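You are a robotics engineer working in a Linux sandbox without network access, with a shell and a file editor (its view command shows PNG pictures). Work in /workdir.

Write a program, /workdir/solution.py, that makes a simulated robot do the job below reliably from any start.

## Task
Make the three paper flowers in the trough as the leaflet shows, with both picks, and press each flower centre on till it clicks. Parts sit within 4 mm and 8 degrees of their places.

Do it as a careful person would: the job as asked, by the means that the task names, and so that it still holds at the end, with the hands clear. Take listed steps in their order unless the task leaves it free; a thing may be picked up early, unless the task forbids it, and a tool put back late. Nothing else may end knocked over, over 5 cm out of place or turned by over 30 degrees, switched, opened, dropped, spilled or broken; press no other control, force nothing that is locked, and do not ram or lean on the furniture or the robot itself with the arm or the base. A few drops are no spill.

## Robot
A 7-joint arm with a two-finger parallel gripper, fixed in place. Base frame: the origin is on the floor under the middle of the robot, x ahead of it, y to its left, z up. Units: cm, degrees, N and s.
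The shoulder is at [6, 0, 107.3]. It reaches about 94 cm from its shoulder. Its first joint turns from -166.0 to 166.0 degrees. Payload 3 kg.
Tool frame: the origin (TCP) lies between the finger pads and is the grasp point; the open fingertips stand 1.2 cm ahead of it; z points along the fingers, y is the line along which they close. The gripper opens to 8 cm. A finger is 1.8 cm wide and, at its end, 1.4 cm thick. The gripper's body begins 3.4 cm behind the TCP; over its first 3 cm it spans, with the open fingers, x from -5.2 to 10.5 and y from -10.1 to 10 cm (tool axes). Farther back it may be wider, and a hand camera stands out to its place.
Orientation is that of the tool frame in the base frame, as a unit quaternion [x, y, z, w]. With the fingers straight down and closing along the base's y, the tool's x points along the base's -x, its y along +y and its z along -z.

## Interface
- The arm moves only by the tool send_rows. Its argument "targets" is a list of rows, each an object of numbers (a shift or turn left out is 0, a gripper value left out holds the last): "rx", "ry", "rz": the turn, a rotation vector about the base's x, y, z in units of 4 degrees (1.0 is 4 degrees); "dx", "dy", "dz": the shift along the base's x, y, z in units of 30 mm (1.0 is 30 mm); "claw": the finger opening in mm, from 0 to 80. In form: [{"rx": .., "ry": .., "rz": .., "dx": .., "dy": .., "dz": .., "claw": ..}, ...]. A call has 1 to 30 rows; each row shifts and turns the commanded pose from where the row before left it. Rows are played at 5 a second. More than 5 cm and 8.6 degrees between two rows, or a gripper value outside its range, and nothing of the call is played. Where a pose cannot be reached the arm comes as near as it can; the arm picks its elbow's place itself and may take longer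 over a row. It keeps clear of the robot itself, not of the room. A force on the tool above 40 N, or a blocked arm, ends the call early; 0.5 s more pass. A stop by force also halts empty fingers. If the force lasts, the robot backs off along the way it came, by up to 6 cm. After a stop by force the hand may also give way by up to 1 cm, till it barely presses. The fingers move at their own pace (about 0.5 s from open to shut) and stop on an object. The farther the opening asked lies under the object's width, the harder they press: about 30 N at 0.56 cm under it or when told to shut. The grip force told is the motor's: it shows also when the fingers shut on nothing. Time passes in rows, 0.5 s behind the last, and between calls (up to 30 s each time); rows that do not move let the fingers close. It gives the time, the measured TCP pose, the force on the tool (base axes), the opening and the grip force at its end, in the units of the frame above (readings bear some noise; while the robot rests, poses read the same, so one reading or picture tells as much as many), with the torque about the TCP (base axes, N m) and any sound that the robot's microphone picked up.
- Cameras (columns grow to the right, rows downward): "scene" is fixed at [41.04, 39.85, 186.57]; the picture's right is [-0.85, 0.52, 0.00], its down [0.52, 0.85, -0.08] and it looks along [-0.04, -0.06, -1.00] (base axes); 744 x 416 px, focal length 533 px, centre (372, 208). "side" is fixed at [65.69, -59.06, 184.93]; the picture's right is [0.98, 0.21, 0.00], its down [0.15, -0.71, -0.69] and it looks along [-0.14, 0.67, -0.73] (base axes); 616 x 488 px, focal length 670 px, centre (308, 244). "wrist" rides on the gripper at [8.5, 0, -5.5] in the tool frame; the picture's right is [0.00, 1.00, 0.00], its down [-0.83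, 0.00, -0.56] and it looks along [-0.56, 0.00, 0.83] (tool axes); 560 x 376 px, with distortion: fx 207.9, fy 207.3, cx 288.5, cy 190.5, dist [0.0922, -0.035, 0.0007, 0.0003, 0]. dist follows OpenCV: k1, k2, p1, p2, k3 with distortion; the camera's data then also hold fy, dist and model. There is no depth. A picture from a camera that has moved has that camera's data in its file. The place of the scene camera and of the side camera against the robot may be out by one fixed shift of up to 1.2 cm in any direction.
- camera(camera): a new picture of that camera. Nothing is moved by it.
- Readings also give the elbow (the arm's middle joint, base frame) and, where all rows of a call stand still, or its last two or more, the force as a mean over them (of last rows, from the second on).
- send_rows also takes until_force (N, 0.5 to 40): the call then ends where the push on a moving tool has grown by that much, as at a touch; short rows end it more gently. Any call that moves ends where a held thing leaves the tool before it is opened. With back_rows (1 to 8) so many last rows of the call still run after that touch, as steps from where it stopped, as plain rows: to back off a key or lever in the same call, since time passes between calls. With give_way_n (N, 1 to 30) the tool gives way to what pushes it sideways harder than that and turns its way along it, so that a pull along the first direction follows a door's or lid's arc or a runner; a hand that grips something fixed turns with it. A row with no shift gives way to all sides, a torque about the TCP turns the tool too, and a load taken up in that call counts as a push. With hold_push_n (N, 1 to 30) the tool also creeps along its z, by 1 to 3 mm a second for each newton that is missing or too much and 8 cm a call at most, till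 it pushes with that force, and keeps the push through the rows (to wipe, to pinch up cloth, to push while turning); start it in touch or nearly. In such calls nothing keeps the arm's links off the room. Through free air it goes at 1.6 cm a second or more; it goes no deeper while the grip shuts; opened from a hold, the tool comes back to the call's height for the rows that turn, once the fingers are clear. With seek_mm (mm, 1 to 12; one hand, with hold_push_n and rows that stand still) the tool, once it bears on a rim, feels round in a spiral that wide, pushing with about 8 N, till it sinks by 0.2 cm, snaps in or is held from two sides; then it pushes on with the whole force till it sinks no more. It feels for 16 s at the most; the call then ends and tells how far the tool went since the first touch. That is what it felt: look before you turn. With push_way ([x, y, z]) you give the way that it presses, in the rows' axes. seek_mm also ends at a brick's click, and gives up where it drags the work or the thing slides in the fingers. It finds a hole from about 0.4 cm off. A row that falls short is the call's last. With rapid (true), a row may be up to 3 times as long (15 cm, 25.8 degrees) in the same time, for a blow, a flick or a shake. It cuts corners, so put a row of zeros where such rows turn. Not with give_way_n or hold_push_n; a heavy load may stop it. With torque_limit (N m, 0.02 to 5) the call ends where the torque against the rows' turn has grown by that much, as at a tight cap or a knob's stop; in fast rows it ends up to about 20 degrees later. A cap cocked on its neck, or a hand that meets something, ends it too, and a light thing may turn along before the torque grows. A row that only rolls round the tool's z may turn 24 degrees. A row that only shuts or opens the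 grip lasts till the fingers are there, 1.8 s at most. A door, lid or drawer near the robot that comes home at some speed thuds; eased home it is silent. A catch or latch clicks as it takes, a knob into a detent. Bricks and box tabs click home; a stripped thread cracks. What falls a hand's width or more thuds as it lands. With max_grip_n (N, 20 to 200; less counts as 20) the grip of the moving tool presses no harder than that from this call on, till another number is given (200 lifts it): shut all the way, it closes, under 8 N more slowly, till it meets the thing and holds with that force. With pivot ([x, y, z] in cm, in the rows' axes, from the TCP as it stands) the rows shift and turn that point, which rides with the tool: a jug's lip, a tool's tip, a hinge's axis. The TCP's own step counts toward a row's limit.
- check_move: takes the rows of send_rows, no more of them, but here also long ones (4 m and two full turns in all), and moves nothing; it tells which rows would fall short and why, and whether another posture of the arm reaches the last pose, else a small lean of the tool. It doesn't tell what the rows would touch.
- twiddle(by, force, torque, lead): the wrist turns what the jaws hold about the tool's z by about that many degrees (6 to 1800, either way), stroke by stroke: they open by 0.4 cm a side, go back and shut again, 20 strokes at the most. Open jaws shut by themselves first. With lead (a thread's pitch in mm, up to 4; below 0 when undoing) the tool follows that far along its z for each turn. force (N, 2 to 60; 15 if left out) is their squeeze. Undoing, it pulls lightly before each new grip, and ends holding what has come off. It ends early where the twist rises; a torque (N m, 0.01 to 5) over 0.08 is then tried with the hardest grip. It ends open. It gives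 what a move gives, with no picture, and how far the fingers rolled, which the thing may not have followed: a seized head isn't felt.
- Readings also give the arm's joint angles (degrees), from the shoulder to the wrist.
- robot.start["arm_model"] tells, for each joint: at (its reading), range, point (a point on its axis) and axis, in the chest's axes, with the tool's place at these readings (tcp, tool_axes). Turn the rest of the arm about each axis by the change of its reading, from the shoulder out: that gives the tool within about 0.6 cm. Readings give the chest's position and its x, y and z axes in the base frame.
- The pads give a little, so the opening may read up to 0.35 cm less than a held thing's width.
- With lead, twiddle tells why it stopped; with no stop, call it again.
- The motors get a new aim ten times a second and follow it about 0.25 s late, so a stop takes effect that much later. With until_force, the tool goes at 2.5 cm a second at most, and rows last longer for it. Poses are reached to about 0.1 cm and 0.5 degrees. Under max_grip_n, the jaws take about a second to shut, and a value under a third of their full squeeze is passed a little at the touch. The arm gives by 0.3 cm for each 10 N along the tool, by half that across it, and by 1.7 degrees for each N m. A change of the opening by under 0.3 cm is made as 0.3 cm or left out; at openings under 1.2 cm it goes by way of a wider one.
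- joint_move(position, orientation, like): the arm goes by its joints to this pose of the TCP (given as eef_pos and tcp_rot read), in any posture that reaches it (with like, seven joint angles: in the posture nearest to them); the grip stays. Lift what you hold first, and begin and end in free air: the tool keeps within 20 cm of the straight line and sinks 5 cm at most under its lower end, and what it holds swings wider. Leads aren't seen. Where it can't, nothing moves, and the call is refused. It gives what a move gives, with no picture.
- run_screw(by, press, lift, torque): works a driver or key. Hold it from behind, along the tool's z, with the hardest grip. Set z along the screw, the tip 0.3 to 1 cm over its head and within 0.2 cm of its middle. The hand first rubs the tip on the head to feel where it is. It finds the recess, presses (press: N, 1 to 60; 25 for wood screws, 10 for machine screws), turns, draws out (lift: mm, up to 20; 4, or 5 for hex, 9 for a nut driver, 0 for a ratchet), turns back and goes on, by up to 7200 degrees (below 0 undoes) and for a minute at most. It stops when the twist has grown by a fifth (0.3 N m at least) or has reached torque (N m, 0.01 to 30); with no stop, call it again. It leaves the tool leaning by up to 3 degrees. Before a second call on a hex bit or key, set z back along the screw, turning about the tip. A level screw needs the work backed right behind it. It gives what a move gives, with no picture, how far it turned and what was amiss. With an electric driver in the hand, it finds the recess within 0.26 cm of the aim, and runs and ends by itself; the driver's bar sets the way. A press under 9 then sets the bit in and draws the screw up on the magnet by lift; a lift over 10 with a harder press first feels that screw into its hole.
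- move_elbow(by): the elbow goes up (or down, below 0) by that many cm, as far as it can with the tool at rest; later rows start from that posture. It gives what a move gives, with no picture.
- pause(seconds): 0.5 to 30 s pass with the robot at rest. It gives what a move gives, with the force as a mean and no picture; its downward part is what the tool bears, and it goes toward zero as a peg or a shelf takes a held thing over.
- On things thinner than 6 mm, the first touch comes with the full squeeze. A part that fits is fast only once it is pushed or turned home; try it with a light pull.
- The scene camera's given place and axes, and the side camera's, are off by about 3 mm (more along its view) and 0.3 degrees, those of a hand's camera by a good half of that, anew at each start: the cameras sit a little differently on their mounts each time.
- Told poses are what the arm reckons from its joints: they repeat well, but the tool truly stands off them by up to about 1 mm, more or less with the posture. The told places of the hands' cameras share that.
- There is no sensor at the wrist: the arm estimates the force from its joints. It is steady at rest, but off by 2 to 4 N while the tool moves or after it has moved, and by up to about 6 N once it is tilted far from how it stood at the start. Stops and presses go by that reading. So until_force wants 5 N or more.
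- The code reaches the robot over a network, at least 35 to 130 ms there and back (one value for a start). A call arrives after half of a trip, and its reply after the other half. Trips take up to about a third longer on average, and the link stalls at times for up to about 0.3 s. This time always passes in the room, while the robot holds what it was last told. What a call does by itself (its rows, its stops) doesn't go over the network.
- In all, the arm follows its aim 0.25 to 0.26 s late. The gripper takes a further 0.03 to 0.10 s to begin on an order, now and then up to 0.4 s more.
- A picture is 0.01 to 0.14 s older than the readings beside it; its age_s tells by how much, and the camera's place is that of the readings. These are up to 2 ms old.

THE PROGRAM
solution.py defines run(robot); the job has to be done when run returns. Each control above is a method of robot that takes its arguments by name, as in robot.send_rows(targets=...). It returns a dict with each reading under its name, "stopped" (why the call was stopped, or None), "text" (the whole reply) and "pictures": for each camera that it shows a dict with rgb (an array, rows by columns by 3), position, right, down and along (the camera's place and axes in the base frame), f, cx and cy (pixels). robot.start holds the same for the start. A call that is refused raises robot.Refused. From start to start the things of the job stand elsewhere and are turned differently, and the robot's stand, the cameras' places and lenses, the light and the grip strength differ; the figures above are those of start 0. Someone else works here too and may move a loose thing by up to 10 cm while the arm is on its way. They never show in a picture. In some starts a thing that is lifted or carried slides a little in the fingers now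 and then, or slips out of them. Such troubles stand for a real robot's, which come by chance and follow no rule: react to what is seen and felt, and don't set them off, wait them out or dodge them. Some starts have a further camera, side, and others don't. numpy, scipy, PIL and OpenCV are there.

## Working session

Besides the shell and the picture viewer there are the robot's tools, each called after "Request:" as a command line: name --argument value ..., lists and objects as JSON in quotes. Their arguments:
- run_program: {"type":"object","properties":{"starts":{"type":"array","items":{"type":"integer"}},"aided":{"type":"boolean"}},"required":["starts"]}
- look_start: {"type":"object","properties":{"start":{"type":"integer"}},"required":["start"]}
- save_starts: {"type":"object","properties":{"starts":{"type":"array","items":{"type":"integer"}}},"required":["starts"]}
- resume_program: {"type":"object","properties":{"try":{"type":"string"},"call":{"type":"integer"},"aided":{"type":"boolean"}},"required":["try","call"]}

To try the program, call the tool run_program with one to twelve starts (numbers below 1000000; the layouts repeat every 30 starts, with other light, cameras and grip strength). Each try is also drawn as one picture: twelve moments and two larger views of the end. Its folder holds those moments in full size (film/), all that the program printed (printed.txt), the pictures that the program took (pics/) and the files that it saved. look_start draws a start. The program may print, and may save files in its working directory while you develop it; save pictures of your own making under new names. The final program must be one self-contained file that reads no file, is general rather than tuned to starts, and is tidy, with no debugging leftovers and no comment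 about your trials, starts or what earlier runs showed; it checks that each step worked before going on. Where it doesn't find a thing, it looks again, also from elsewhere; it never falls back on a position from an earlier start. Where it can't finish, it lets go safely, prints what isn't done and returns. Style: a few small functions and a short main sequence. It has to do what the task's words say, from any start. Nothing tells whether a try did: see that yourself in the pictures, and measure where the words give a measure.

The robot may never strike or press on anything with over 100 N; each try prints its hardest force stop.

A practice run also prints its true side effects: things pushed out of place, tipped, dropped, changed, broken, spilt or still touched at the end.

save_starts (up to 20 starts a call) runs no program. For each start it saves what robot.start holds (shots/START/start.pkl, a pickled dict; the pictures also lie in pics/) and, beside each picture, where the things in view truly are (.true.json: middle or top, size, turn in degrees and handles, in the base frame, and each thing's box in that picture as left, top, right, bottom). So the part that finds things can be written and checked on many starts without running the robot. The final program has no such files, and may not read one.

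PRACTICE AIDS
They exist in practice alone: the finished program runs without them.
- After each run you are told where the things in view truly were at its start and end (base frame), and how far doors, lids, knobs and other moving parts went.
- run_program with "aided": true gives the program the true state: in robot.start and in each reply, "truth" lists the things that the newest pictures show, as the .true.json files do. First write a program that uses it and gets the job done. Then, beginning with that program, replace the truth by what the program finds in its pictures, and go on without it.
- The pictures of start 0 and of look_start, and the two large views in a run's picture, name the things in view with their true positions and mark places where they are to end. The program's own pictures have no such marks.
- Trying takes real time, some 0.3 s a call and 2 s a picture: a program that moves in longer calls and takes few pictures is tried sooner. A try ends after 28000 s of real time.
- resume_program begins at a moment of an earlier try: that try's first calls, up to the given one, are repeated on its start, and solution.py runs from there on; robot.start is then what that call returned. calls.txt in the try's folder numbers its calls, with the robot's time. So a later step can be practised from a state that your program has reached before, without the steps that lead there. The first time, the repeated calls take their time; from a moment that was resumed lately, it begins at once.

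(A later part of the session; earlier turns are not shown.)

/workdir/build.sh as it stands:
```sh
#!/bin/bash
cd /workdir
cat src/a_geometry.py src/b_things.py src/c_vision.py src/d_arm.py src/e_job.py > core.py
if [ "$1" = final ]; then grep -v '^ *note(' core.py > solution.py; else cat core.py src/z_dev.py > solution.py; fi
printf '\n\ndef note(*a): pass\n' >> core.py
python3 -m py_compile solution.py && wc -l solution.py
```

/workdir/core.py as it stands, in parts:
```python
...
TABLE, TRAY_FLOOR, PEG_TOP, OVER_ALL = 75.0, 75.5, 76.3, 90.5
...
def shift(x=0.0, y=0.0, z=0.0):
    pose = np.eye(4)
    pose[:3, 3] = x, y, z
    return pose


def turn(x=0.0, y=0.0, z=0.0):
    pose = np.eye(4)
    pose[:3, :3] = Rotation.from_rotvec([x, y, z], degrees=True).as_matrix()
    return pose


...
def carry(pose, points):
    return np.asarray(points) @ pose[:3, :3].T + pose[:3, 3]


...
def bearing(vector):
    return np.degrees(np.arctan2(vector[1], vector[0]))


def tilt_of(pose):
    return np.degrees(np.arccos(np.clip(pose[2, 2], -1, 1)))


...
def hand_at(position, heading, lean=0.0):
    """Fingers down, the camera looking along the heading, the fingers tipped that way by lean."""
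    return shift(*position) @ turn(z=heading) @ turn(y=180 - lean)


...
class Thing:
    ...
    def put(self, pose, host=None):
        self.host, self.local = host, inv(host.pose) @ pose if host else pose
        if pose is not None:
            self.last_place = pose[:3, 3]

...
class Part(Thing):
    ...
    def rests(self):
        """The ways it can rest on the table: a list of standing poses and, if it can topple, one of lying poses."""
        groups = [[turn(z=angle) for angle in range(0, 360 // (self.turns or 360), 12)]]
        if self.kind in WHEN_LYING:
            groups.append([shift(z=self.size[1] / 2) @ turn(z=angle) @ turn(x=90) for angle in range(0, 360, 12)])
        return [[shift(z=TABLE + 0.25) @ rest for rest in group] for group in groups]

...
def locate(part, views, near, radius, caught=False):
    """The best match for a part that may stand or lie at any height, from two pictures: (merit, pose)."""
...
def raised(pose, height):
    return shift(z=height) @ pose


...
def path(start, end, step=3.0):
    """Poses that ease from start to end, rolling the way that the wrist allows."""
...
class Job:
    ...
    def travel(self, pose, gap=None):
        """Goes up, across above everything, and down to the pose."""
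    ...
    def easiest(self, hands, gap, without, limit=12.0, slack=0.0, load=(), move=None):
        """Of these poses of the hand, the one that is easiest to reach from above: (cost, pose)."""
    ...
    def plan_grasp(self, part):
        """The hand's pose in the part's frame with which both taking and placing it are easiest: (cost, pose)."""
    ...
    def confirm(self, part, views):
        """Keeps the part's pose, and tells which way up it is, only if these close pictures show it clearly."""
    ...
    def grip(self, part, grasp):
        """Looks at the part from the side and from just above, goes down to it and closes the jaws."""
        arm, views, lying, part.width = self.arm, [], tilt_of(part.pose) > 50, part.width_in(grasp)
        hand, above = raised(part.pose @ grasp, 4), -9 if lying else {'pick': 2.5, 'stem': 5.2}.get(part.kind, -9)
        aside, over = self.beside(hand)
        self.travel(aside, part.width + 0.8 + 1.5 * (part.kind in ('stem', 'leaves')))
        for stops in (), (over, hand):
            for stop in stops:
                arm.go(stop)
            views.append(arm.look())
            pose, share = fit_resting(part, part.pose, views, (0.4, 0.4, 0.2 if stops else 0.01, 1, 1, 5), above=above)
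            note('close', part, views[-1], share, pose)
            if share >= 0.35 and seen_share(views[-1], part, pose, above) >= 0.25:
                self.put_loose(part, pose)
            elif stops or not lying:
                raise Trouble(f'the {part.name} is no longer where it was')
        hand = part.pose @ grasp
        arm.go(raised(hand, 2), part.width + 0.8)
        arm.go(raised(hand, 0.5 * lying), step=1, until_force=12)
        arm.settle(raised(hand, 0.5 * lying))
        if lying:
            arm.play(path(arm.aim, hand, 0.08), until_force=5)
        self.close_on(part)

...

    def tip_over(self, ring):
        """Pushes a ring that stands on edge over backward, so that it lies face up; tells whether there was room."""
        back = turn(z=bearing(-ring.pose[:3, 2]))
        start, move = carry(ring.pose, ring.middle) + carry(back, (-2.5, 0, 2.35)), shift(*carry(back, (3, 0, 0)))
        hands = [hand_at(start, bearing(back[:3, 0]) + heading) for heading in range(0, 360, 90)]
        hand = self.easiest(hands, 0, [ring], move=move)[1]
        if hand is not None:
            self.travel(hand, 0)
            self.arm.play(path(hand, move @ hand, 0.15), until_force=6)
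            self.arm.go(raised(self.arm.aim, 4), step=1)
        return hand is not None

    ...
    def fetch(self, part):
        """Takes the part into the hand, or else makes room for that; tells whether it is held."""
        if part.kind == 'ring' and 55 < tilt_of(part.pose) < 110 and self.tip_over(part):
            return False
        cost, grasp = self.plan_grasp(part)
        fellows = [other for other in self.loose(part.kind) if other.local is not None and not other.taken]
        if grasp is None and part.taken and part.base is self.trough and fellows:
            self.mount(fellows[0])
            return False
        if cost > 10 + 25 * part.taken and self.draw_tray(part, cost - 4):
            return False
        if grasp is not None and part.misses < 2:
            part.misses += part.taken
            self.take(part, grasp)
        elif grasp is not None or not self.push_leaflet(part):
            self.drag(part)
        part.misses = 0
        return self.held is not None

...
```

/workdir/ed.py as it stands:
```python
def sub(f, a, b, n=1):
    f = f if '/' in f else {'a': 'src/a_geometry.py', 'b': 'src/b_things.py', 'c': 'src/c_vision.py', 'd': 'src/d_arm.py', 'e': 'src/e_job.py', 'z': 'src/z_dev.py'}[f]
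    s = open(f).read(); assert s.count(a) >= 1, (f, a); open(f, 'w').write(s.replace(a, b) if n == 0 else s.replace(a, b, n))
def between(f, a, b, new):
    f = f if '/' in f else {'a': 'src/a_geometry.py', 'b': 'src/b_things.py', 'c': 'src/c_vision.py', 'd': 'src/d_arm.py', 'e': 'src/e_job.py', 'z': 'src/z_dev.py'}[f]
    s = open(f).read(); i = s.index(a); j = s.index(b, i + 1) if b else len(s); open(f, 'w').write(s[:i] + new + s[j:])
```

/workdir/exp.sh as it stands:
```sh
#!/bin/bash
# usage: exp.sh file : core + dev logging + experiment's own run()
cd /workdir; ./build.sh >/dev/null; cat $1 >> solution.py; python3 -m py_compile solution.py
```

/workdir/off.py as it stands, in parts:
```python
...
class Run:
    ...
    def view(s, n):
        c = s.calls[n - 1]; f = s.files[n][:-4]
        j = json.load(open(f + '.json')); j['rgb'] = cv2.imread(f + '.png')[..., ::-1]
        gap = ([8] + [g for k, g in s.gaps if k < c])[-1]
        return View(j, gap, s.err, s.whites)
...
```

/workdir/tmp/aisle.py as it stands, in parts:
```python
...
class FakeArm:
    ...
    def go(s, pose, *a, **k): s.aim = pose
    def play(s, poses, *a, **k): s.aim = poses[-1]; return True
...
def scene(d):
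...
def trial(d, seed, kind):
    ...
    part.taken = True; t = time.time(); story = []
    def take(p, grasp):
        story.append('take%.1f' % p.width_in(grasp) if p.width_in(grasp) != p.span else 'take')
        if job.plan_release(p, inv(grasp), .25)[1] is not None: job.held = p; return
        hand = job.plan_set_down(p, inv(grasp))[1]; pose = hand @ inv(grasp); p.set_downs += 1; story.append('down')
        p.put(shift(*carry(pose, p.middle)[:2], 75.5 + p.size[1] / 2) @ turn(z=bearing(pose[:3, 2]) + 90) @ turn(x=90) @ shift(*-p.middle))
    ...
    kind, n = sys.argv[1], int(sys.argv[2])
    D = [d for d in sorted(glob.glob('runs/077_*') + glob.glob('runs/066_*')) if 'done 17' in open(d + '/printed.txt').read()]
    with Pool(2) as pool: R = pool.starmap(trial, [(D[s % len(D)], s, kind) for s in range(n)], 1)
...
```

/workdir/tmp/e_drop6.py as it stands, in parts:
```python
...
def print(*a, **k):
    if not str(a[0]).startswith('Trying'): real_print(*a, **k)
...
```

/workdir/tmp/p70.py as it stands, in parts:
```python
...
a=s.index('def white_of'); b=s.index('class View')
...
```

Request:
run_program --starts '[206,208,209,212,217,218]'

```text
start 206: the program ran to its end; ended at 219 s after 154 calls; force stops 0; side effects: none; picture: runs/079_start206/film.png
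truly, at the start (base frame, cm): flower trough middle [59.1, 41.0, 77.4], turned -151.0 degrees; short stem middle [81.3, 27.7, 79.9], turned -47.0 degrees; leaf pair middle [33.3, 47.1, 76.7], turned -58.0 degrees; large petal ring middle [40.6, 65.1, 76.9], turned -48.0 degrees; small petal ring middle [39.6, 52.8, 76.8], turned -48.0 degrees; long stem middle [85.7, 22.9, 81.4], turned -47.0 degrees; leaf pair middle [27.6, 53.4, 76.7], turned -43.0 degrees; large petal ring middle [35.0, 71.4, 76.9], turned -48.0 degrees; small petal ring middle [33.9, 59.1, 76.8], turned -48.0 degrees; medium stem middle [76.9, 32.5, 80.6], turned -47.0 degrees; leaf pair middle [21.9, 59.8, 76.7], turned -28.0 degrees; large petal ring middle [46.4, 58.7, 76.9], turned -48.0 degrees; small petal ring middle [28.3, 65.4, 76.8], turned -48.0 degrees; heart pick middle [77.1, 19.0, 78.3], turned -47.0 degrees; butterfly pick middle [72.0, 24.5, 78.3], turned -47.0 degrees; flower centre middle [76.6, 10.6, 76.3], turned -112.0 degrees
truly, at the end (base frame, cm): flower trough middle [59.1, 41.0, 77.4], turned -151.0 degrees; short stem middle [81.3, 27.7, 79.9], turned -47.0 degrees; leaf pair middle [33.3, 47.1, 76.7], turned -58.0 degrees; large petal ring middle [40.6, 65.1, 76.9], turned -48.0 degrees; small petal ring middle [39.6, 52.8, 76.8], turned -48.0 degrees; long stem middle [85.7, 22.9, 81.4], turned -47.0 degrees; leaf pair middle [27.6, 53.4, 76.7], turned -43.0 degrees; large petal ring middle [35.0, 71.4, 76.9], turned -48.0 degrees; small petal ring middle [33.9, 59.1, 76.8], turned -48.0 degrees; medium stem middle [76.9, 32.5, 80.6], turned -47.0 degrees; leaf pair middle [21.9, 59.8, 76.7], turned -28.0 degrees; large petal ring middle [46.4, 58.7, 76.9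], turned -48.0 degrees; small petal ring middle [28.3, 65.4, 76.8], turned -48.0 degrees; heart pick middle [61.4, 44.5, 79.9], turned 30.0 degrees; butterfly pick middle [54.8, 40.8, 80.0], turned 30.0 degrees; flower centre middle [76.6, 10.6, 76.3], turned -112.0 degrees
red pick 85 ok 68; teal pick 85 ok 77
calls 154 pics 43 cpu 26 done 2

start 208: the program ran to its end; ended at 222 s after 142 calls; force stops 0; side effects: none; picture: runs/079_start208/film.png
truly, at the start (base frame, cm): flower trough middle [56.7, 24.7, 77.4], turned 52.0 degrees; short stem middle [81.6, 13.0, 79.9], turned -49.0 degrees; leaf pair middle [36.1, 33.0, 76.7], turned -55.0 degrees; large petal ring middle [42.3, 51.4, 76.9], turned -45.0 degrees; small petal ring middle [42.1, 39.0, 76.8], turned -45.0 degrees; long stem middle [85.9, 8.1, 81.4], turned -49.0 degrees; leaf pair middle [30.0, 38.9, 76.7], turned -40.0 degrees; large petal ring middle [36.2, 57.4, 76.9], turned -45.0 degrees; small petal ring middle [36.0, 45.0, 76.8], turned -45.0 degrees; medium stem middle [77.3, 17.9, 80.6], turned -49.0 degrees; leaf pair middle [24.0, 44.9, 76.7], turned -25.0 degrees; large petal ring middle [48.4, 45.4, 76.9], turned -45.0 degrees; small petal ring middle [30.0, 50.9, 76.8], turned -45.0 degrees; heart pick middle [77.2, 4.4, 78.3], turned -49.0 degrees; butterfly pick middle [72.2, 10.0, 78.3], turned -49.0 degrees; flower centre middle [86.6, 2.4, 76.3], turned -65.0 degrees
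truly, at the end (base frame, cm): flower trough middle [56.7, 24.7, 77.4], turned 52.0 degrees; short stem middle [81.6, 13.0, 79.9], turned -49.0 degrees; leaf pair middle [36.1, 33.0, 76.7], turned -55.0 degrees; large petal ring middle [42.3, 51.4, 76.9], turned -45.0 degrees; small petal ring middle [42.1, 39.0, 76.8], turned -45.0 degrees; long stem middle [85.9, 8.1, 81.4], turned -49.0 degrees; leaf pair middle [30.0, 38.9, 76.7], turned -40.0 degrees; large petal ring middle [36.2, 57.4, 76.9], turned -45.0 degrees; small petal ring middle [36.0, 45.0, 76.8], turned -45.0 degrees; medium stem middle [77.3, 17.9, 80.6], turned -49.0 degrees; leaf pair middle [24.0, 44.9, 76.7], turned -25.0 degrees; large petal ring middle [48.4, 45.4, 76.9], turned -45.0 degrees; small petal ring middle [30.0, 50.9, 76.8], turned -45.0 degrees; heart pick middle [55.9, 20.6, 79.9], turned 51.0 degrees; butterfly pick middle [60.6, 26.4, 79.9], turned 51.0 degrees; flower centre middle [86.6, 2.4, 76.3], turned -65.0 degrees
red pick 85 ok 67; teal pick 85 ok 66
calls 142 pics 38 cpu 26 done 2

start 209: the program ran to its end; ended at 753 s after 861 calls; force stops 0; side effects: none; picture: runs/079_start209/film.png
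truly, at the start (base frame, cm): flower trough middle [64.3, 34.2, 77.4], turned -177.0 degrees; short stem middle [89.7, 20.1, 79.9], turned -46.0 degrees; leaf pair middle [41.7, 41.3, 76.7], turned -59.0 degrees; large petal ring middle [49.4, 59.1, 76.9], turned -49.0 degrees; small petal ring middle [48.1, 46.8, 76.8], turned -49.0 degrees; long stem middle [94.2, 15.5, 81.4], turned -46.0 degrees; leaf pair middle [36.2, 47.7, 76.7], turned -44.0 degrees; large petal ring middle [43.9, 65.6, 76.9], turned -49.0 degrees; small petal ring middle [42.6, 53.3, 76.8], turned -49.0 degrees; medium stem middle [85.3, 24.8, 80.6], turned -46.0 degrees; leaf pair middle [30.6, 54.2, 76.7], turned -29.0 degrees; large petal ring middle [55.0, 52.6, 76.9], turned -49.0 degrees; small petal ring middle [37.1, 59.7, 76.8], turned -49.0 degrees; heart pick middle [85.7, 11.4, 78.3], turned -46.0 degrees; butterfly pick middle [80.5, 16.8, 78.3], turned -46.0 degrees; flower centre middle [77.9, 11.2, 76.3], turned 66.0 degrees
truly, at the end (base frame, cm): flower trough middle [64.3, 34.2, 77.4], turned -177.0 degrees; short stem middle [89.8, 20.1, 79.9], turned -46.0 degrees; leaf pair middle [41.7, 41.3, 76.7], turned -59.0 degrees; large petal ring middle [49.4, 59.1, 76.9], turned -49.0 degrees; small petal ring middle [48.1, 46.8, 76.8], turned -49.0 degrees; long stem middle [94.3, 15.4, 81.4], turned -46.0 degrees; leaf pair middle [36.2, 47.7, 76.7], turned -44.0 degrees; large petal ring middle [43.9, 65.6, 76.9], turned -49.0 degrees; small petal ring middle [42.6, 53.3, 76.8], turned -49.0 degrees; medium stem middle [85.3, 24.8, 80.6], turned -46.0 degrees; leaf pair middle [30.6, 54.2, 76.7], turned -29.0 degrees; large petal ring middle [55.0, 52.6, 76.9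], turned -49.0 degrees; small petal ring middle [37.1, 59.7, 76.8], turned -49.0 degrees; heart pick middle [67.9, 36.4, 80.0], turned 3.0 degrees; butterfly pick middle [83.1, 7.8, 75.6], turned -119.0 degrees; flower centre middle [78.0, 11.2, 76.3], turned 66.0 degrees
red pick 85 ok 77; teal pick 85 FAILED 775
calls 861 pics 115 cpu 173 done 1

start 212: the program ran to its end; ended at 207 s after 151 calls; force stops 0; side effects: none; picture: runs/079_start212/film.png
truly, at the start (base frame, cm): flower trough middle [46.3, 40.2, 77.4], turned 167.0 degrees; short stem middle [73.3, 25.0, 79.9], turned -50.0 degrees; leaf pair middle [25.3, 50.4, 76.7], turned -51.0 degrees; large petal ring middle [30.5, 69.2, 76.9], turned -41.0 degrees; small petal ring middle [30.9, 56.8, 76.8], turned -41.0 degrees; long stem middle [77.5, 20.0, 81.4], turned -50.0 degrees; leaf pair middle [18.9, 56.0, 76.7], turned -36.0 degrees; large petal ring middle [24.1, 74.8, 76.9], turned -41.0 degrees; small petal ring middle [24.5, 62.4, 76.8], turned -41.0 degrees; medium stem middle [69.1, 30.0, 80.6], turned -50.0 degrees; leaf pair middle [12.5, 61.6, 76.7], turned -21.0 degrees; large petal ring middle [36.9, 63.5, 76.9], turned -41.0 degrees; small petal ring middle [18.2, 68.0, 76.8], turned -41.0 degrees; heart pick middle [68.7, 16.5, 78.3], turned -50.0 degrees; butterfly pick middle [63.9, 22.2, 78.3], turned -50.0 degrees; flower centre middle [75.1, 12.7, 76.3], turned 161.0 degrees
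truly, at the end (base frame, cm): flower trough middle [46.3, 40.2, 77.4], turned 167.0 degrees; short stem middle [73.3, 25.0, 79.9], turned -50.0 degrees; leaf pair middle [25.3, 50.4, 76.7], turned -51.0 degrees; large petal ring middle [30.5, 69.2, 76.9], turned -41.0 degrees; small petal ring middle [30.9, 56.8, 76.8], turned -41.0 degrees; long stem middle [77.5, 20.0, 81.4], turned -50.0 degrees; leaf pair middle [18.9, 56.0, 76.7], turned -36.0 degrees; large petal ring middle [24.1, 74.8, 76.9], turned -41.0 degrees; small petal ring middle [24.5, 62.4, 76.8], turned -41.0 degrees; medium stem middle [69.1, 30.0, 80.6], turned -50.0 degrees; leaf pair middle [12.5, 61.6, 76.7], turned -21.0 degrees; large petal ring middle [36.9, 63.5, 76.9], turned -41.0 degrees; small petal ring middle [18.2, 68.0, 76.8], turned -41.0 degrees; heart pick middle [50.3, 41.3, 79.9], turned -12.0 degrees; butterfly pick middle [43.1, 43.0, 79.9], turned -13.0 degrees; flower centre middle [75.1, 12.7, 76.3], turned 161.0 degrees
red pick 85 ok 68; teal pick 85 ok 74
calls 151 pics 43 cpu 27 done 2

start 217: the program ran to its end; ended at 763 s after 867 calls; force stops 0; side effects: none; picture: runs/079_start217/film.png
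truly, at the start (base frame, cm): flower trough middle [45.6, 47.0, 77.4], turned -130.0 degrees; short stem middle [68.5, 31.0, 79.9], turned -34.0 degrees; leaf pair middle [21.3, 56.7, 76.7], turned -55.0 degrees; large petal ring middle [27.7, 75.1, 76.9], turned -45.0 degrees; small petal ring middle [27.3, 62.8, 76.8], turned -45.0 degrees; long stem middle [73.9, 27.3, 81.4], turned -34.0 degrees; leaf pair middle [15.3, 62.7, 76.7], turned -40.0 degrees; large petal ring middle [21.6, 81.1, 76.9], turned -45.0 degrees; small petal ring middle [21.3, 68.8, 76.8], turned -45.0 degrees; medium stem middle [63.1, 34.6, 80.6], turned -34.0 degrees; leaf pair middle [9.3, 68.8, 76.7], turned -25.0 degrees; large petal ring middle [33.7, 69.1, 76.9], turned -45.0 degrees; small petal ring middle [15.3, 74.7, 76.8], turned -45.0 degrees; heart pick middle [66.4, 21.5, 78.3], turned -34.0 degrees; butterfly pick middle [60.1, 25.7, 78.3], turned -34.0 degrees; flower centre middle [71.4, 15.2, 76.3], turned -67.0 degrees
truly, at the end (base frame, cm): flower trough middle [45.6, 47.0, 77.4], turned -130.0 degrees; short stem middle [68.5, 30.8, 79.9], turned -34.0 degrees; leaf pair middle [21.3, 56.7, 76.7], turned -55.0 degrees; large petal ring middle [27.7, 75.1, 76.9], turned -45.0 degrees; small petal ring middle [27.3, 62.8, 76.8], turned -45.0 degrees; long stem middle [73.9, 27.2, 81.4], turned -34.0 degrees; leaf pair middle [15.3, 62.7, 76.7], turned -40.0 degrees; large petal ring middle [21.6, 81.1, 76.9], turned -45.0 degrees; small petal ring middle [21.3, 68.8, 76.8], turned -45.0 degrees; medium stem middle [63.1, 34.4, 80.6], turned -34.0 degrees; leaf pair middle [9.3, 68.8, 76.7], turned -25.0 degrees; large petal ring middle [33.7, 69.1, 76.9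], turned -45.0 degrees; small petal ring middle [15.3, 74.7, 76.8], turned -45.0 degrees; heart pick middle [46.5, 51.1, 79.9], turned 50.0 degrees; butterfly pick middle [41.6, 45.4, 80.0], turned -130.0 degrees; flower centre middle [71.3, 15.2, 76.3], turned -67.0 degrees
red pick 85 ok 69; teal pick 85 ok 789
calls 867 pics 104 cpu 266 done 2

start 218: the program ran to its end; ended at 215 s after 151 calls; force stops 0; side effects: none; picture: runs/079_start218/film.png
truly, at the start (base frame, cm): flower trough middle [46.6, 32.7, 77.4], turned -154.0 degrees; short stem middle [69.3, 23.0, 79.9], turned -44.0 degrees; leaf pair middle [23.4, 43.3, 76.7], turned -61.0 degrees; large petal ring middle [31.5, 61.0, 76.9], turned -51.0 degrees; small petal ring middle [30.0, 48.7, 76.8], turned -51.0 degrees; long stem middle [73.9, 18.5, 81.4], turned -44.0 degrees; leaf pair middle [18.0, 49.8, 76.7], turned -46.0 degrees; large petal ring middle [26.1, 67.5, 76.9], turned -51.0 degrees; small petal ring middle [24.6, 55.2, 76.8], turned -51.0 degrees; medium stem middle [64.6, 27.5, 80.6], turned -44.0 degrees; leaf pair middle [12.6, 56.4, 76.7], turned -31.0 degrees; large petal ring middle [37.0, 54.3, 76.9], turned -51.0 degrees; small petal ring middle [19.2, 61.7, 76.8], turned -51.0 degrees; heart pick middle [65.5, 14.1, 78.3], turned -44.0 degrees; butterfly pick middle [60.1, 19.3, 78.3], turned -44.0 degrees; flower centre middle [75.6, 22.7, 76.3], turned -177.0 degrees
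truly, at the end (base frame, cm): flower trough middle [46.6, 32.7, 77.4], turned -154.0 degrees; short stem middle [69.3, 23.0, 79.9], turned -44.0 degrees; leaf pair middle [23.4, 43.3, 76.7], turned -61.0 degrees; large petal ring middle [31.5, 61.0, 76.9], turned -51.0 degrees; small petal ring middle [30.0, 48.7, 76.8], turned -51.0 degrees; long stem middle [73.9, 18.5, 81.4], turned -44.0 degrees; leaf pair middle [18.0, 49.8, 76.7], turned -46.0 degrees; large petal ring middle [26.1, 67.5, 76.9], turned -51.0 degrees; small petal ring middle [24.6, 55.2, 76.8], turned -51.0 degrees; medium stem middle [64.6, 27.5, 80.6], turned -44.0 degrees; leaf pair middle [12.6, 56.4, 76.7], turned -31.0 degrees; large petal ring middle [37.0, 54.3, 76.9], turned -51.0 degrees; small petal ring middle [19.2, 61.7, 76.8], turned -51.0 degrees; heart pick middle [49.1, 36.1, 79.9], turned 25.0 degrees; butterfly pick middle [42.3, 32.9, 79.9], turned 25.0 degrees; flower centre middle [75.6, 22.7, 76.3], turned -177.0 degrees
red pick 85 ok 67; teal pick 85 ok 75
calls 151 pics 43 cpu 27 done 2
```

```bash
cd /workdir; for s in 209 217; do echo == $s; awk '/DROP teal/{f=1}f' runs/079_start$s/log.txt | grep 'DROP\|PLAN\|TROUBLE\|close .* pick\|rest\|held\|stopped' | awk '/PLAN/{if(p++>0)next} !/PLAN/{p=0} {print}' | cut -c1-175 | head -75; done
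```

```text
== 209
DROP teal pick [79.92 17.31 84.7 ] # 100 p 28
 p29 held teal pick 0.04 [0.14 0.13 5.55] change [0.01 0.01 0.03] [-0.07  0.12  0.09] 
TROUBLE the teal pick is not in the hand
 p30 held teal pick 0.19 [-1.73 -1.16  5.01] change [-1.85 -1.28 -0.51] [ 15.49 -22.13  -0.61] 
 p35 close teal pick 0.48 [76.87 21.79 74.81] yaw 119.0 tilt 14.4 
 p39 close teal pick 0.54 [75.64 20.69 80.51] yaw 125.0 tilt 161.8 
#146 PLAN teal pick 19.99 heading 10 lean 0
 p40 close teal pick 0.44 [75.47 20.56 81.13] yaw 133.6 tilt 161.6 
 p41 close teal pick 0.41 [75.65 20.33 81.15] yaw 138.5 tilt 161.1 
 p42 rest teal pick 0.39 [ 0.79  0.01 -0.58] change [ 0.31  0.01 -0.  ] 
TROUBLE the jaws missed the teal pick
 p43 held teal pick 0.48 [ 0.49 -0.16  0.13] change [ 0.   -0.16  0.71] [-4.88 -0.41 -0.95] 
 p51 close teal pick 0.59 [79.65 17.59 77.13] yaw -123.6 tilt 74.2 
#188 PLAN teal pick 4.08 heading 138 lean 20
 p52 close teal pick 0.53 [79.64 17.77 77.13] yaw -123.5 tilt 75.0 
 p53 close teal pick 0.37 [79.64 17.81 77.09] yaw -123.7 tilt 75.3 
TROUBLE the teal pick is no longer where it was
 p58 close teal pick 0.56 [75.65 20.79 80.44] yaw 125.1 tilt 162.4 
#220 PLAN teal pick 20.01 heading 11 lean 0
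 p66 close teal pick 0.44 [77.34 21.53 74.64] yaw 114.7 tilt 17.1 
 p70 close teal pick 0.58 [76.96 21.88 74.55] yaw 119.1 tilt 19.3 
#554 PLAN teal pick 1.10 heading 29 lean 19
 p71 close teal pick 0.14 [76.55 22.   75.63] yaw 117.6 tilt 19.3 
TROUBLE the teal pick is no longer where it was
 p76 close teal pick 0.49 [75.33 21.2  81.06] yaw 127.7 tilt 162.6 
 p80 close teal pick 0.51 [76.73 21.77 75.1 ] yaw 122.1 tilt 17.0 
#584 PLAN teal pick 0.98 heading 32 lean 17
 p81 close teal pick 0.16 [76.51 21.66 75.6 ] yaw 118.7 tilt 17.1 
TROUBLE the teal pick is no longer where it was
 p86 close teal pick 0.41 [74.53 18.25 83.43] yaw 119.3 tilt 146.6 
 p90 close teal pick 0.51 [76.7  21.8  75.24] yaw 121.4 tilt 17.6 
#614 PLAN teal pick 1.01 heading 31 lean 18
 p95 close teal pick 0.97 [80.51 17.74 77.56] yaw -144.7 tilt 109.0 
#637 PLAN teal pick 14.72 heading 126 lean 35
 p96 close teal pick 0.88 [80.44 17.8  77.56] yaw -144.8 tilt 109.5 
 p97 close teal pick 0.86 [80.37 17.74 77.65] yaw -145.5 tilt 110.4 
 p98 rest teal pick 0.96 [3.92 0.4  2.33] change [-0.17  0.4   0.  ] 
    #654 t592 n10 [79.85  9.7  92.85] h112 j-20 e[0. 0. 0.] F[-0.1, 1.5, -1.6] gap 1.56 0.0 heard: thud stopped in row 6: the held thing left the tool; the commanded pose is n
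 p103 close teal pick 0.97 [84.91  9.59 75.5 ] yaw -117.9 tilt 86.9 
#673 PLAN teal pick 35.00 None
    #803 t666 n22 [83.09  9.68 77.17] h-50 j-33 e[0. 0. 0.] F[0.8, -0.2, -0.8] gap 0.0 0.0 stopped in row 15: the force on the tool changed by as much as was asked; the comman
 p108 close teal pick 0.97 [85.86  6.06 75.69] yaw -119.0 tilt 87.9 
#832 PLAN teal pick 7.03 heading 151 lean 35
 p109 close teal pick 0.92 [85.99  6.09 75.69] yaw -117.6 tilt 87.7 
 p110 close teal pick 0.82 [85.91  6.06 75.67] yaw -119.2 tilt 89.0 
 p111 rest teal pick 0.93 [2.52 0.   4.22] change [-0.51  0.    0.  ] 
TROUBLE the jaws missed the teal pick
 p112 held teal pick 0.93 [ 2.52 -0.02  4.19] change [-0.01 -0.02 -0.03] [ 0.52 -0.12  0.73] 
== 217
DROP teal pick [59.92 25.86 84.7 ] # 92 p 27
 p28 held teal pick 0.00 [ 0.04 -0.14  5.56] change [ 0. -0. -0.] [ 0.  0. -0.] 
TROUBLE the teal pick is not in the hand
 p29 held teal pick 0.00 [ 0.04 -0.14  5.56] change [ 0. -0. -0.] [ 0.01  0.   -0.  ] 
 p55 close teal pick 0.46 [60.03 25.49 77.4 ] yaw 48.1 tilt 75.6 
 p59 close teal pick 0.45 [63.1  23.23 80.4 ] yaw 141.4 tilt 169.1 
 p63 close teal pick 0.47 [60.   25.47 77.54] yaw 46.2 tilt 72.6 
 p67 close teal pick 0.34 [62.58 23.46 81.34] yaw 147.4 tilt 167.9 
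 p71 close teal pick 0.53 [60.06 25.37 77.84] yaw 76.5 tilt 102.6 
#217 PLAN teal pick 14.13 heading 69 lean 0
 p72 close teal pick 0.44 [60.04 25.26 77.84] yaw 75.9 tilt 101.4 
 p73 close teal pick 0.49 [59.9  25.29 77.84] yaw 75.0 tilt 100.0 
 p74 rest teal pick 0.00 [-0.35  2.79  0.33] change [-0.3 -0.   0. ] 
TROUBLE the jaws missed the teal pick
 p75 held teal pick 0.00 [-0.05  2.79  0.33] change [0. 0. 0.] [ 0. -0.  0.] 
 p80 close teal pick 0.89 [58.98 23.82 75.56] yaw 45.8 tilt 87.1 
#247 PLAN teal pick 20.06 heading 46 lean 20
 p81 close teal pick 0.79 [58.94 23.91 75.65] yaw 44.8 tilt 88.2 
 p82 close teal pick 0.86 [58.97 23.82 75.62] yaw 46.3 tilt 88.8 
    #258 t470 n7 [60.69 21.48 77.11] h46 j-34 e[0. 0. 0.] F[-0.1, 0.4, 2.0] gap 6.55 0.0 stopped in row 6: the force on the tool changed by as much as was asked; the commanded
 p83 rest teal pick 0.98 [-0.88  2.83  1.34] change [ 0.1  -0.02 -0.02] 
TROUBLE the jaws missed the teal pick
 p84 held teal pick 0.95 [-0.82  2.88  1.31] change [ 0.07  0.05 -0.03] [-1.08  0.33 -1.25] 
 p89 close teal pick 0.91 [58.8  23.8  76.15] yaw 46.2 tilt 93.3 
#277 PLAN teal pick 15.13 heading 46 lean 20
    #766 t652 n23 [59.74 22.72 77.04] h60 j-25 e[0. 0. 0.] F[0.7, 1.1, 0.2] gap 0.0 26.4 stopped in row 15: the force on the tool changed by as much as was asked; the commande
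 p94 close teal pick 0.92 [56.66 20.51 75.97] yaw 46.7 tilt 91.9 
#826 PLAN teal pick 6.36 heading -43 lean 43
 p95 close teal pick 0.87 [56.62 20.45 75.97] yaw 46.9 tilt 92.2 
 p96 close teal pick 0.82 [56.69 20.5  75.97] yaw 46.2 tilt 92.7 
 p97 rest teal pick 0.99 [ 3.14 -0.13  4.33] change [ 0.08 -0.13 -0.  ] 
 p98 held teal pick 0.90 [ 2.79 -0.14  4.69] change [-0.35 -0.01  0.36] [ 0.17 -5.13  0.04] 
 p99 held teal pick 0.95 [ 2.72 -0.15  4.76] change [-0.07 -0.    0.07] [ 0.   -0.98 -0.05] 
 p100 held teal pick 0.97 [ 2.67 -0.15  4.8 ] change [-0.05 -0.    0.04] [-0.01 -0.64 -0.02] 
 p101 held teal pick 0.96 [ 2.91 -0.14  4.58] change [ 0.24  0.   -0.22] [-0.02  3.33  0.06] 
 p102 held teal pick 0.96 [ 2.68 -0.15  4.79] change [-0.23 -0.01  0.21] [ 0.01 -3.18 -0.09] 
 p103 held teal pick 0.94 [ 2.91 -0.14  4.58] change [ 0.22  0.01 -0.21] [-0.01  3.15  0.06] 
    #860 t751 n9 [42.56 44.69 83.74] h139 j-8 e[0. 0. 0.] F[2.6, 1.2, -1.0] gap 2.66 18.4 stopped in row 7: the force on the tool changed by as much as was asked; the commande
```

```bash
cd /workdir && A=079_start209; B=079_start217; python3 tmp/crop.py $A/d035_close_teal_pick.jpg:280,120,840,560 $A/d051_close_teal_pick.jpg:280,120,840,560 $A/d112_held.jpg:280,250,840,690 $B/d055_close_teal_pick.jpg:280,120,840,560 $B/d073_close_teal_pick.jpg:280,200,840,640 $B/d084_held.jpg:280,250,840,690; grep -A7 'p82 close' runs/$B/log.txt | cut -c1-150;  grep -A7 'p110 close' runs/$A/log.txt | cut -c1-150; sed -n '/^def locate/,$p' src/c_vision.py; sed -n '/^def best_fit/,/^def /p' src/c_vision.py
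```

```text
 p82 close teal pick 0.86 [58.97 23.82 75.62] yaw 46.3 tilt 88.8 
    #255 t465 n1 [60.74 21.52 78.92] h46 j-35 e[0.01 0.04 0.03] F[0.5, 1.0, 0.6] gap 6.55 0.1
    #256 t466 n2 [60.73 21.49 77.35] h46 j-34 e[-0.    0.01 -0.04] F[-0.2, -0.1, 0.1] gap 6.55 0.0
    #257 t469 n9 [60.68 21.46 77.37] h46 j-34 e[-0.05 -0.02 -0.02] F[0.9, 0.2, 0.6] gap 6.55 0.1
    #258 t470 n7 [60.69 21.48 77.11] h46 j-34 e[0. 0. 0.] F[-0.1, 0.4, 2.0] gap 6.55 0.0 stopped in row 6: the force on the tool changed by as much as
    #259 t472 n1 [60.74 21.51 77.18] h46 j-34 e[0.05 0.03 0.07] F[-0.6, 0.2, 3.6] gap 4.75 0.0
 p83 rest teal pick 0.98 [-0.88  2.83  1.34] change [ 0.1  -0.02 -0.02] 
TROUBLE the jaws missed the teal pick
 p110 close teal pick 0.82 [85.91  6.06 75.67] yaw -119.2 tilt 89.0 
    #841 t713 n1 [81.61  8.46 79.1 ] h151 j-24 e[ 0.04 -0.04  0.09] F[-0.4, 1.0, -1.9] gap 3.48 0.0
    #842 t714 n2 [81.59  8.48 77.46] h151 j-24 e[ 0.02 -0.02 -0.05] F[-0.1, 0.3, -1.3] gap 3.48 0.0
    #843 t717 n9 [81.55  8.46 77.45] h151 j-24 e[-0.02 -0.04 -0.06] F[-1.0, -0.7, -0.8] gap 3.48 0.2
    #844 t719 n7 [81.56  8.47 77.02] h151 j-24 e[-0.01 -0.03  0.01] F[-1.1, -0.2, -0.8] gap 3.48 0.2
    #845 t720 n1 [81.6   8.47 77.29] h151 j-24 e[ 0.03 -0.03  0.28] F[-1.6, 1.2, 4.6] gap 1.38 0.6
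 p111 rest teal pick 0.93 [2.52 0.   4.22] change [-0.51  0.    0.  ] 
TROUBLE the jaws missed the teal pick
def locate(part, views, near, radius, caught=False):
    """The best match for a part that may stand or lie at any height, from two pictures: (merit, pose)."""
    tilt, results = 1 if part.kind == 'centre' and not caught else 10, [(0.0, None)]
    for view, rests in itertools.product(views, part.tumbles(near[2]) if caught else part.rests()):
        pose = find(view, part, rests, near, radius, FLAT)[1]
        if pose is not None:
            middle = carry(pose, part.middle)
            poses = [shift(*(view.at_height(view.project(middle), middle[2] + z) - middle)) @ pose
                     for z in np.arange(0, 5, 0.8)]
            pose, share = best_fit(part, poses, views, (1, 1, 1, tilt, tilt, 15), frame=shift(*middle))
            if carry(pose, np.vstack(part.pieces))[:, 2].min() > TABLE - 0.6 and norm(middle - SHOULDER) < 100:
                results.append((np.mean([merit(other, part, pose, share) for other in views]), pose))
    return max(results, key=lambda result: result[0])


def patches(view, colour):
    """The rectangles round large patches of a colour on the table, with the colour taken more or less strictly."""
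    for least in 0.4, 0.8, 0.12:
        mask = np.uint8((view.likeness([colour]) > least) & ~view.hidden)
        mask = cv2.morphologyEx(mask, cv2.MORPH_OPEN, np.ones((3, 3)))
        for border in cv2.findContours(mask, cv2.RETR_EXTERNAL, cv2.CHAIN_APPROX_SIMPLE)[0]:
            if cv2.contourArea(border) > 900:
                yield cv2.minAreaRect(np.float32([view.at_height(uv, TABLE + 0.9)[:2] for uv in border[:, 0]]))


def find_trays(view):
    """The poses of the trays, each begun from a slate-coloured patch of about their size."""
    tray, poses = make_tray(), []
    for middle, size, angle in patches(view, 'slate'):
        if 18 < min(size) and max(size) < 36 and all(norm(pose[:2, 3] - middle) > 18 for pose in poses):
            starts = [shift(*middle, TABLE) @ turn(z=angle + spin) @ shift(x, y)
                      for x, y in ((0, 0), (0, 2), (0, -2), (2, 0), (-2, 0)) for spin in (0, 90)]
            pose, share = best_fit(tray, starts, [view], FLAT)
            note('tray', share, pose)
            poses += [level(pose)] * int(share > 0.55)
    return poses


def mount_error(view, gap):
    """How far the camera sits off its told place, from where it sees the dark fingertips."""
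    tips = Thing('fingertips', ['dark'], spun(box((-0.96, 0.96), (gap / 2, gap / 2 + 0.88), (-0.46, 0.9)), 2), 2)
    view.hidden = view.silhouette([box((-0.9, 0.9), (-gap / 2 - 0.1, gap / 2 + 0.1), (-0.4, 0.85))], view.tool)
    pose, share = fit(tips, view.tool, [view], (0.3,) * 3 + (0.01,) * 3, view.tool, reaches=(10, 7, 5, 3, 2, 1.5))
    return -(inv(view.tool) @ pose)[:3, 3], share


def best_fit(thing, poses, views, spread, enough=0.8, favour=0.0, **options):
    """The fit from the first of these poses, unless that is not good enough and another is better by favour."""
    first = fit(thing, poses[0], views, spread, **options)
    others = [fit(thing, pose, views, spread, **options) for pose in poses[1:] if first[1] < enough]
    return max([first] + [other for other in others if other[1] > first[1] + favour], key=lambda result: result[1])


def fit_resting(thing, pose, views, spread, reaches=(8, 5, 3, 2), **options):
```

View /workdir/tmp/v.png

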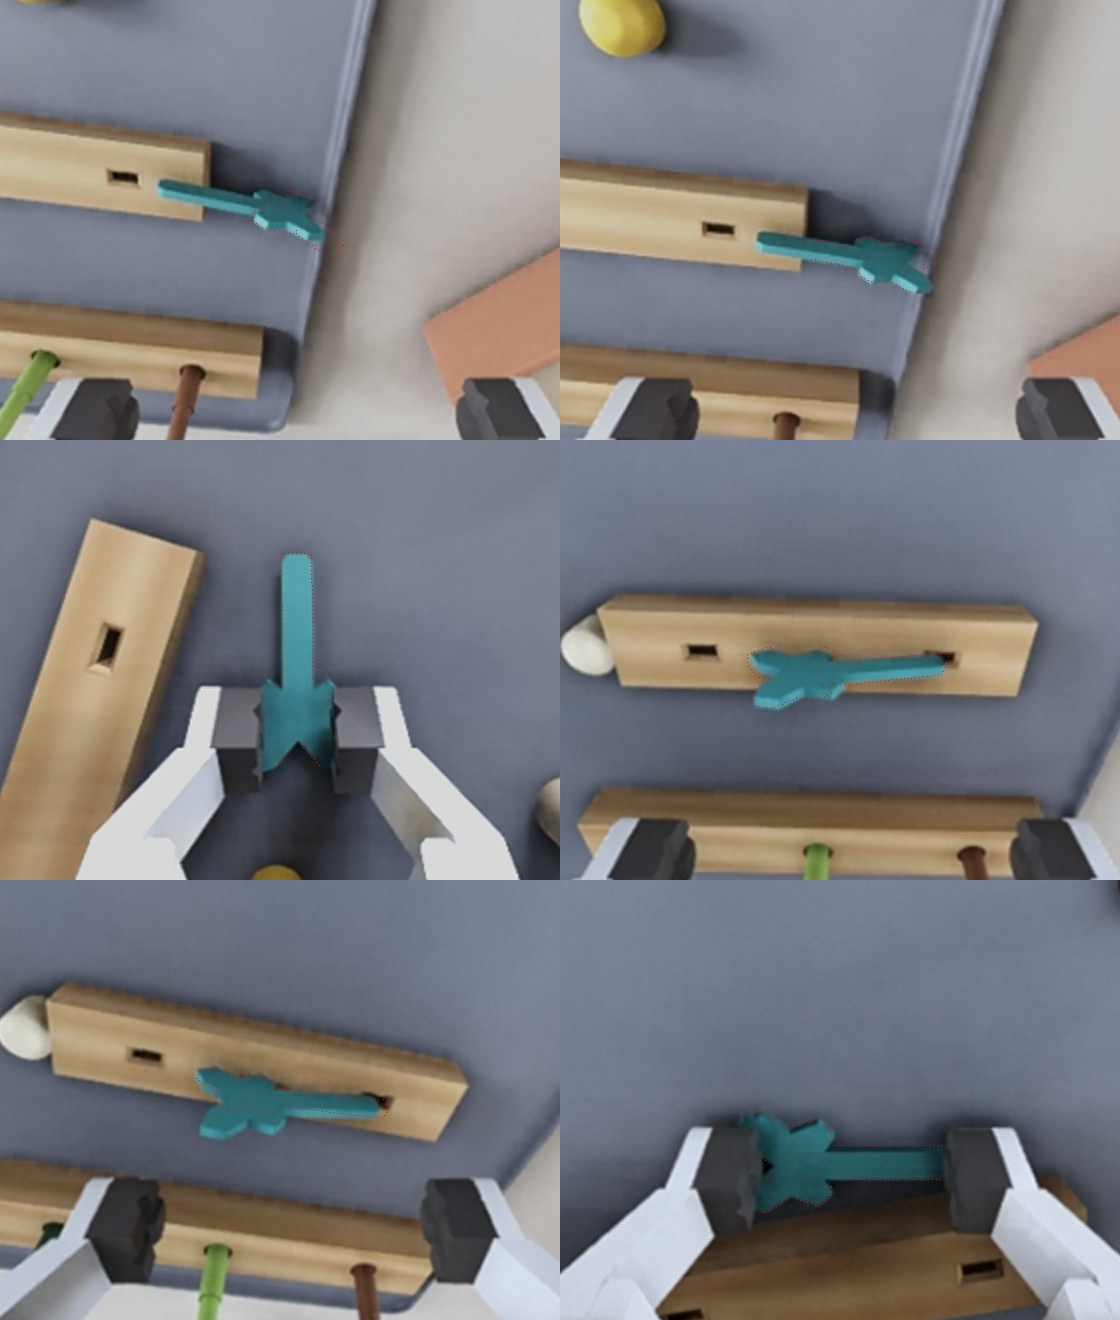

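```bash
cd /workdir && cat > tmp/p77.py <<'EOF'
import sys; sys.path.insert(0, '.')
from ed import *
sub('b', '''        """The ways it can rest on the table: a list of standing poses and, if it can topple, one of lying poses."""
''', '''        """The ways it can rest on the table: a list of poses each for standing, for lying, and for lying on edge."""
''')
sub('b', '''        return [[shift(z=TABLE + 0.25) @ rest''', '''        if self.kind == 'pick':
            groups.append([shift(z=1.2) @ turn(z=angle) @ turn(y=90) for angle in range(0, 360, 12)])
        return [[shift(z=TABLE + 0.25) @ rest''')
between('e', '    def tip_over(', '    def take(', '''    def tip_over(self, part):
        """Pushes over a ring or a pick that is on edge, so that it lies face up; tells whether it did."""
        pose = part.pose
        if part.kind == 'ring' and 55 < tilt_of(pose) < 110:
            point, way = raised(pose, 1.2) @ shift(*part.middle), -pose[:3, 2]
        elif part.kind == 'pick' and abs(pose[2, 0]) > 0.6:
            point, way = pose @ shift(z=4.6), pose[:3, 1] * np.sign(pose[:3, 1] @ self.racks.pose[:3, 1])
        else:
            return False
        start = point[:3, 3] + carry(turn(z=bearing(way)), (-2.5, 0, 1.15))
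        move = shift(*carry(turn(z=bearing(way)), (3, 0, 0)))
        hands = [hand_at(start, bearing(way) + heading) for heading in range(0, 360, 90)]
        hand = self.easiest(hands, 0, [part], move=move)[1]
        if hand is not None:
            self.travel(hand, 0)
            self.arm.play(path(hand, move @ hand, 0.15), until_force=6)
            self.arm.go(raised(self.arm.aim, 4), step=1)
        return hand is not None

''')
sub('e', "        if part.kind == 'ring' and 55 < tilt_of(part.pose) < 110 and self.tip_over(part):\n", "        if self.tip_over(part):\n")
sub('e', "            arm.play(path(arm.aim, hand, 0.08), until_force=5)\n", "            arm.play(path(arm.aim, raised(hand, -0.25 * (part.kind == 'pick')), 0.08), until_force=5)\n")
EOF
python3 tmp/p77.py && ./build.sh && cat > tmp/t209.py <<'EOF'
import sys; sys.path.insert(0, '.'); sys.path.insert(0, 'tmp')
from off import *
from aisle import scene
for name, far, near, pt in ('079_start209', (32, 33), (34, 35), (78, 19)), ('079_start217', (52, 53), (54, 55), (61, 25)), ('078_start208', (54, 55), (56, 57), (73, 9)), ('078_start208', (62, 63), (64, 65), (64, 4)):
    r = Run(name); job = scene('runs/077_' + name[4:]); part = job.parts[1]; job.parts[0].put(None)
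    s, pose = locate(part, [r.view(n) for n in far], np.array([*pt, 76]), 22); print(name, round(s, 2), pose is not None and (carry(pose, part.middle), tilt_of(pose), pose[2, 0]))
    if pose is None: continue
    part.put(pose); import core; core.note = lambda w, *a: w == 'close' and print('   share', round(a[2], 2))
    job.confirm(part, [r.view(n) for n in near])
    if part.local is not None: print('   ', carry(part.pose, part.middle), tilt_of(part.pose), part.pose[2, 0], job.tip_over(part), job.plan_grasp(part)[0])
EOF
python3 tmp/t209.py
```

```text
1614 solution.py
079_start209 0.68 (array([77.85, 19.83, 77.26]), np.float64(97.01077410831084), np.float64(-0.9924650261081408))
   share 0.93
    [77.88 19.88 77.14] 95.39916479232416 -0.9954995532154621 True 13.41913483512176
079_start217 0.55 (array([62.37, 24.08, 77.93]), np.float64(77.24528998205939), np.float64(-0.9753234963527896))
   share 0.9
    [62.47 24.12 77.61] 75.36248843796274 -0.9675079169872159 True 14.185705785470981
078_start208 0.5 (array([73.88,  8.26, 77.67]), np.float64(75.92530352360738), np.float64(-0.9699712805135204))
   share 0.89
    [73.85  8.26 77.79] 74.5831756080615 -0.9640084725864724 True 14.122994249908498
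078_start208 0.7 (array([64.49,  3.46, 76.12]), np.float64(78.04813951685945), np.float64(-0.9780758201526005))
   share 0.83
    [64.46  3.43 76.54] 76.92868837687429 -0.9740799050361939 True 9.473660148428433
```

```bash
cd /workdir && ./exp.sh tmp/e_drop6.py
```

```text
(no output)
```

Request:
run_program --starts '[209,217]'

```text
start 209: the program ran to its end; ended at 570 s after 389 calls; force stops 0; side effects: none; picture: runs/080_start209/film.png
truly, at the start (base frame, cm): flower trough middle [64.3, 34.2, 77.4], turned -177.0 degrees; short stem middle [89.7, 20.1, 79.9], turned -46.0 degrees; leaf pair middle [41.7, 41.3, 76.7], turned -59.0 degrees; large petal ring middle [49.4, 59.1, 76.9], turned -49.0 degrees; small petal ring middle [48.1, 46.8, 76.8], turned -49.0 degrees; long stem middle [94.2, 15.5, 81.4], turned -46.0 degrees; leaf pair middle [36.2, 47.7, 76.7], turned -44.0 degrees; large petal ring middle [43.9, 65.6, 76.9], turned -49.0 degrees; small petal ring middle [42.6, 53.3, 76.8], turned -49.0 degrees; medium stem middle [85.3, 24.8, 80.6], turned -46.0 degrees; leaf pair middle [30.6, 54.2, 76.7], turned -29.0 degrees; large petal ring middle [55.0, 52.6, 76.9], turned -49.0 degrees; small petal ring middle [37.1, 59.7, 76.8], turned -49.0 degrees; heart pick middle [85.7, 11.4, 78.3], turned -46.0 degrees; butterfly pick middle [80.5, 16.8, 78.3], turned -46.0 degrees; flower centre middle [77.9, 11.2, 76.3], turned 66.0 degrees
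truly, at the end (base frame, cm): flower trough middle [64.3, 34.2, 77.4], turned -177.0 degrees; short stem middle [89.8, 20.2, 79.9], turned -46.0 degrees; leaf pair middle [38.1, 40.4, 76.7], turned -59.0 degrees; large petal ring middle [45.8, 58.3, 76.9], turned -49.0 degrees; small petal ring middle [44.5, 46.0, 76.8], turned -49.0 degrees; long stem middle [94.2, 15.5, 81.4], turned -46.0 degrees; leaf pair middle [32.5, 46.9, 76.7], turned -44.0 degrees; large petal ring middle [40.3, 64.7, 76.9], turned -49.0 degrees; small petal ring middle [39.0, 52.4, 76.8], turned -49.0 degrees; medium stem middle [85.3, 24.9, 80.6], turned -46.0 degrees; leaf pair middle [27.0, 53.3, 76.7], turned -29.0 degrees; large petal ring middle [51.4, 51.8, 76.9], turned -49.0 degrees; small petal ring middle [33.5, 58.8, 76.8], turned -49.0 degrees; heart pick middle [82.0, -2.0, 75.6], turned -169.0 degrees; butterfly pick middle [60.4, 36.1, 79.9], turned 2.0 degrees; flower centre middle [77.9, 11.2, 76.3], turned 66.0 degrees
red pick 85 FAILED 380
calls 389 pics 95 cpu 71 done 1

start 217: the program ran to its end; ended at 208 s after 147 calls; force stops 0; side effects: none; picture: runs/080_start217/film.png
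truly, at the start (base frame, cm): flower trough middle [45.6, 47.0, 77.4], turned -130.0 degrees; short stem middle [68.5, 31.0, 79.9], turned -34.0 degrees; leaf pair middle [21.3, 56.7, 76.7], turned -55.0 degrees; large petal ring middle [27.7, 75.1, 76.9], turned -45.0 degrees; small petal ring middle [27.3, 62.8, 76.8], turned -45.0 degrees; long stem middle [73.9, 27.3, 81.4], turned -34.0 degrees; leaf pair middle [15.3, 62.7, 76.7], turned -40.0 degrees; large petal ring middle [21.6, 81.1, 76.9], turned -45.0 degrees; small petal ring middle [21.3, 68.8, 76.8], turned -45.0 degrees; medium stem middle [63.1, 34.6, 80.6], turned -34.0 degrees; leaf pair middle [9.3, 68.8, 76.7], turned -25.0 degrees; large petal ring middle [33.7, 69.1, 76.9], turned -45.0 degrees; small petal ring middle [15.3, 74.7, 76.8], turned -45.0 degrees; heart pick middle [66.4, 21.5, 78.3], turned -34.0 degrees; butterfly pick middle [60.1, 25.7, 78.3], turned -34.0 degrees; flower centre middle [71.4, 15.2, 76.3], turned -67.0 degrees
truly, at the end (base frame, cm): flower trough middle [45.6, 47.0, 77.4], turned -130.0 degrees; short stem middle [68.5, 31.0, 79.9], turned -34.0 degrees; leaf pair middle [21.3, 56.7, 76.7], turned -55.0 degrees; large petal ring middle [27.7, 75.1, 76.9], turned -45.0 degrees; small petal ring middle [27.3, 62.8, 76.8], turned -45.0 degrees; long stem middle [73.9, 27.3, 81.4], turned -34.0 degrees; leaf pair middle [15.3, 62.7, 76.7], turned -40.0 degrees; large petal ring middle [21.6, 81.1, 76.9], turned -45.0 degrees; small petal ring middle [21.3, 68.8, 76.8], turned -45.0 degrees; medium stem middle [63.1, 34.6, 80.6], turned -34.0 degrees; leaf pair middle [9.3, 68.8, 76.7], turned -25.0 degrees; large petal ring middle [33.7, 69.1, 76.9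], turned -45.0 degrees; small petal ring middle [15.3, 74.7, 76.8], turned -45.0 degrees; heart pick middle [46.5, 51.1, 79.9], turned 50.0 degrees; butterfly pick middle [41.6, 45.4, 79.9], turned 50.0 degrees; flower centre middle [71.4, 15.2, 76.3], turned -67.0 degrees
red pick 85 ok 67; teal pick 85 ok 71
calls 147 pics 41 cpu 21 done 2
```

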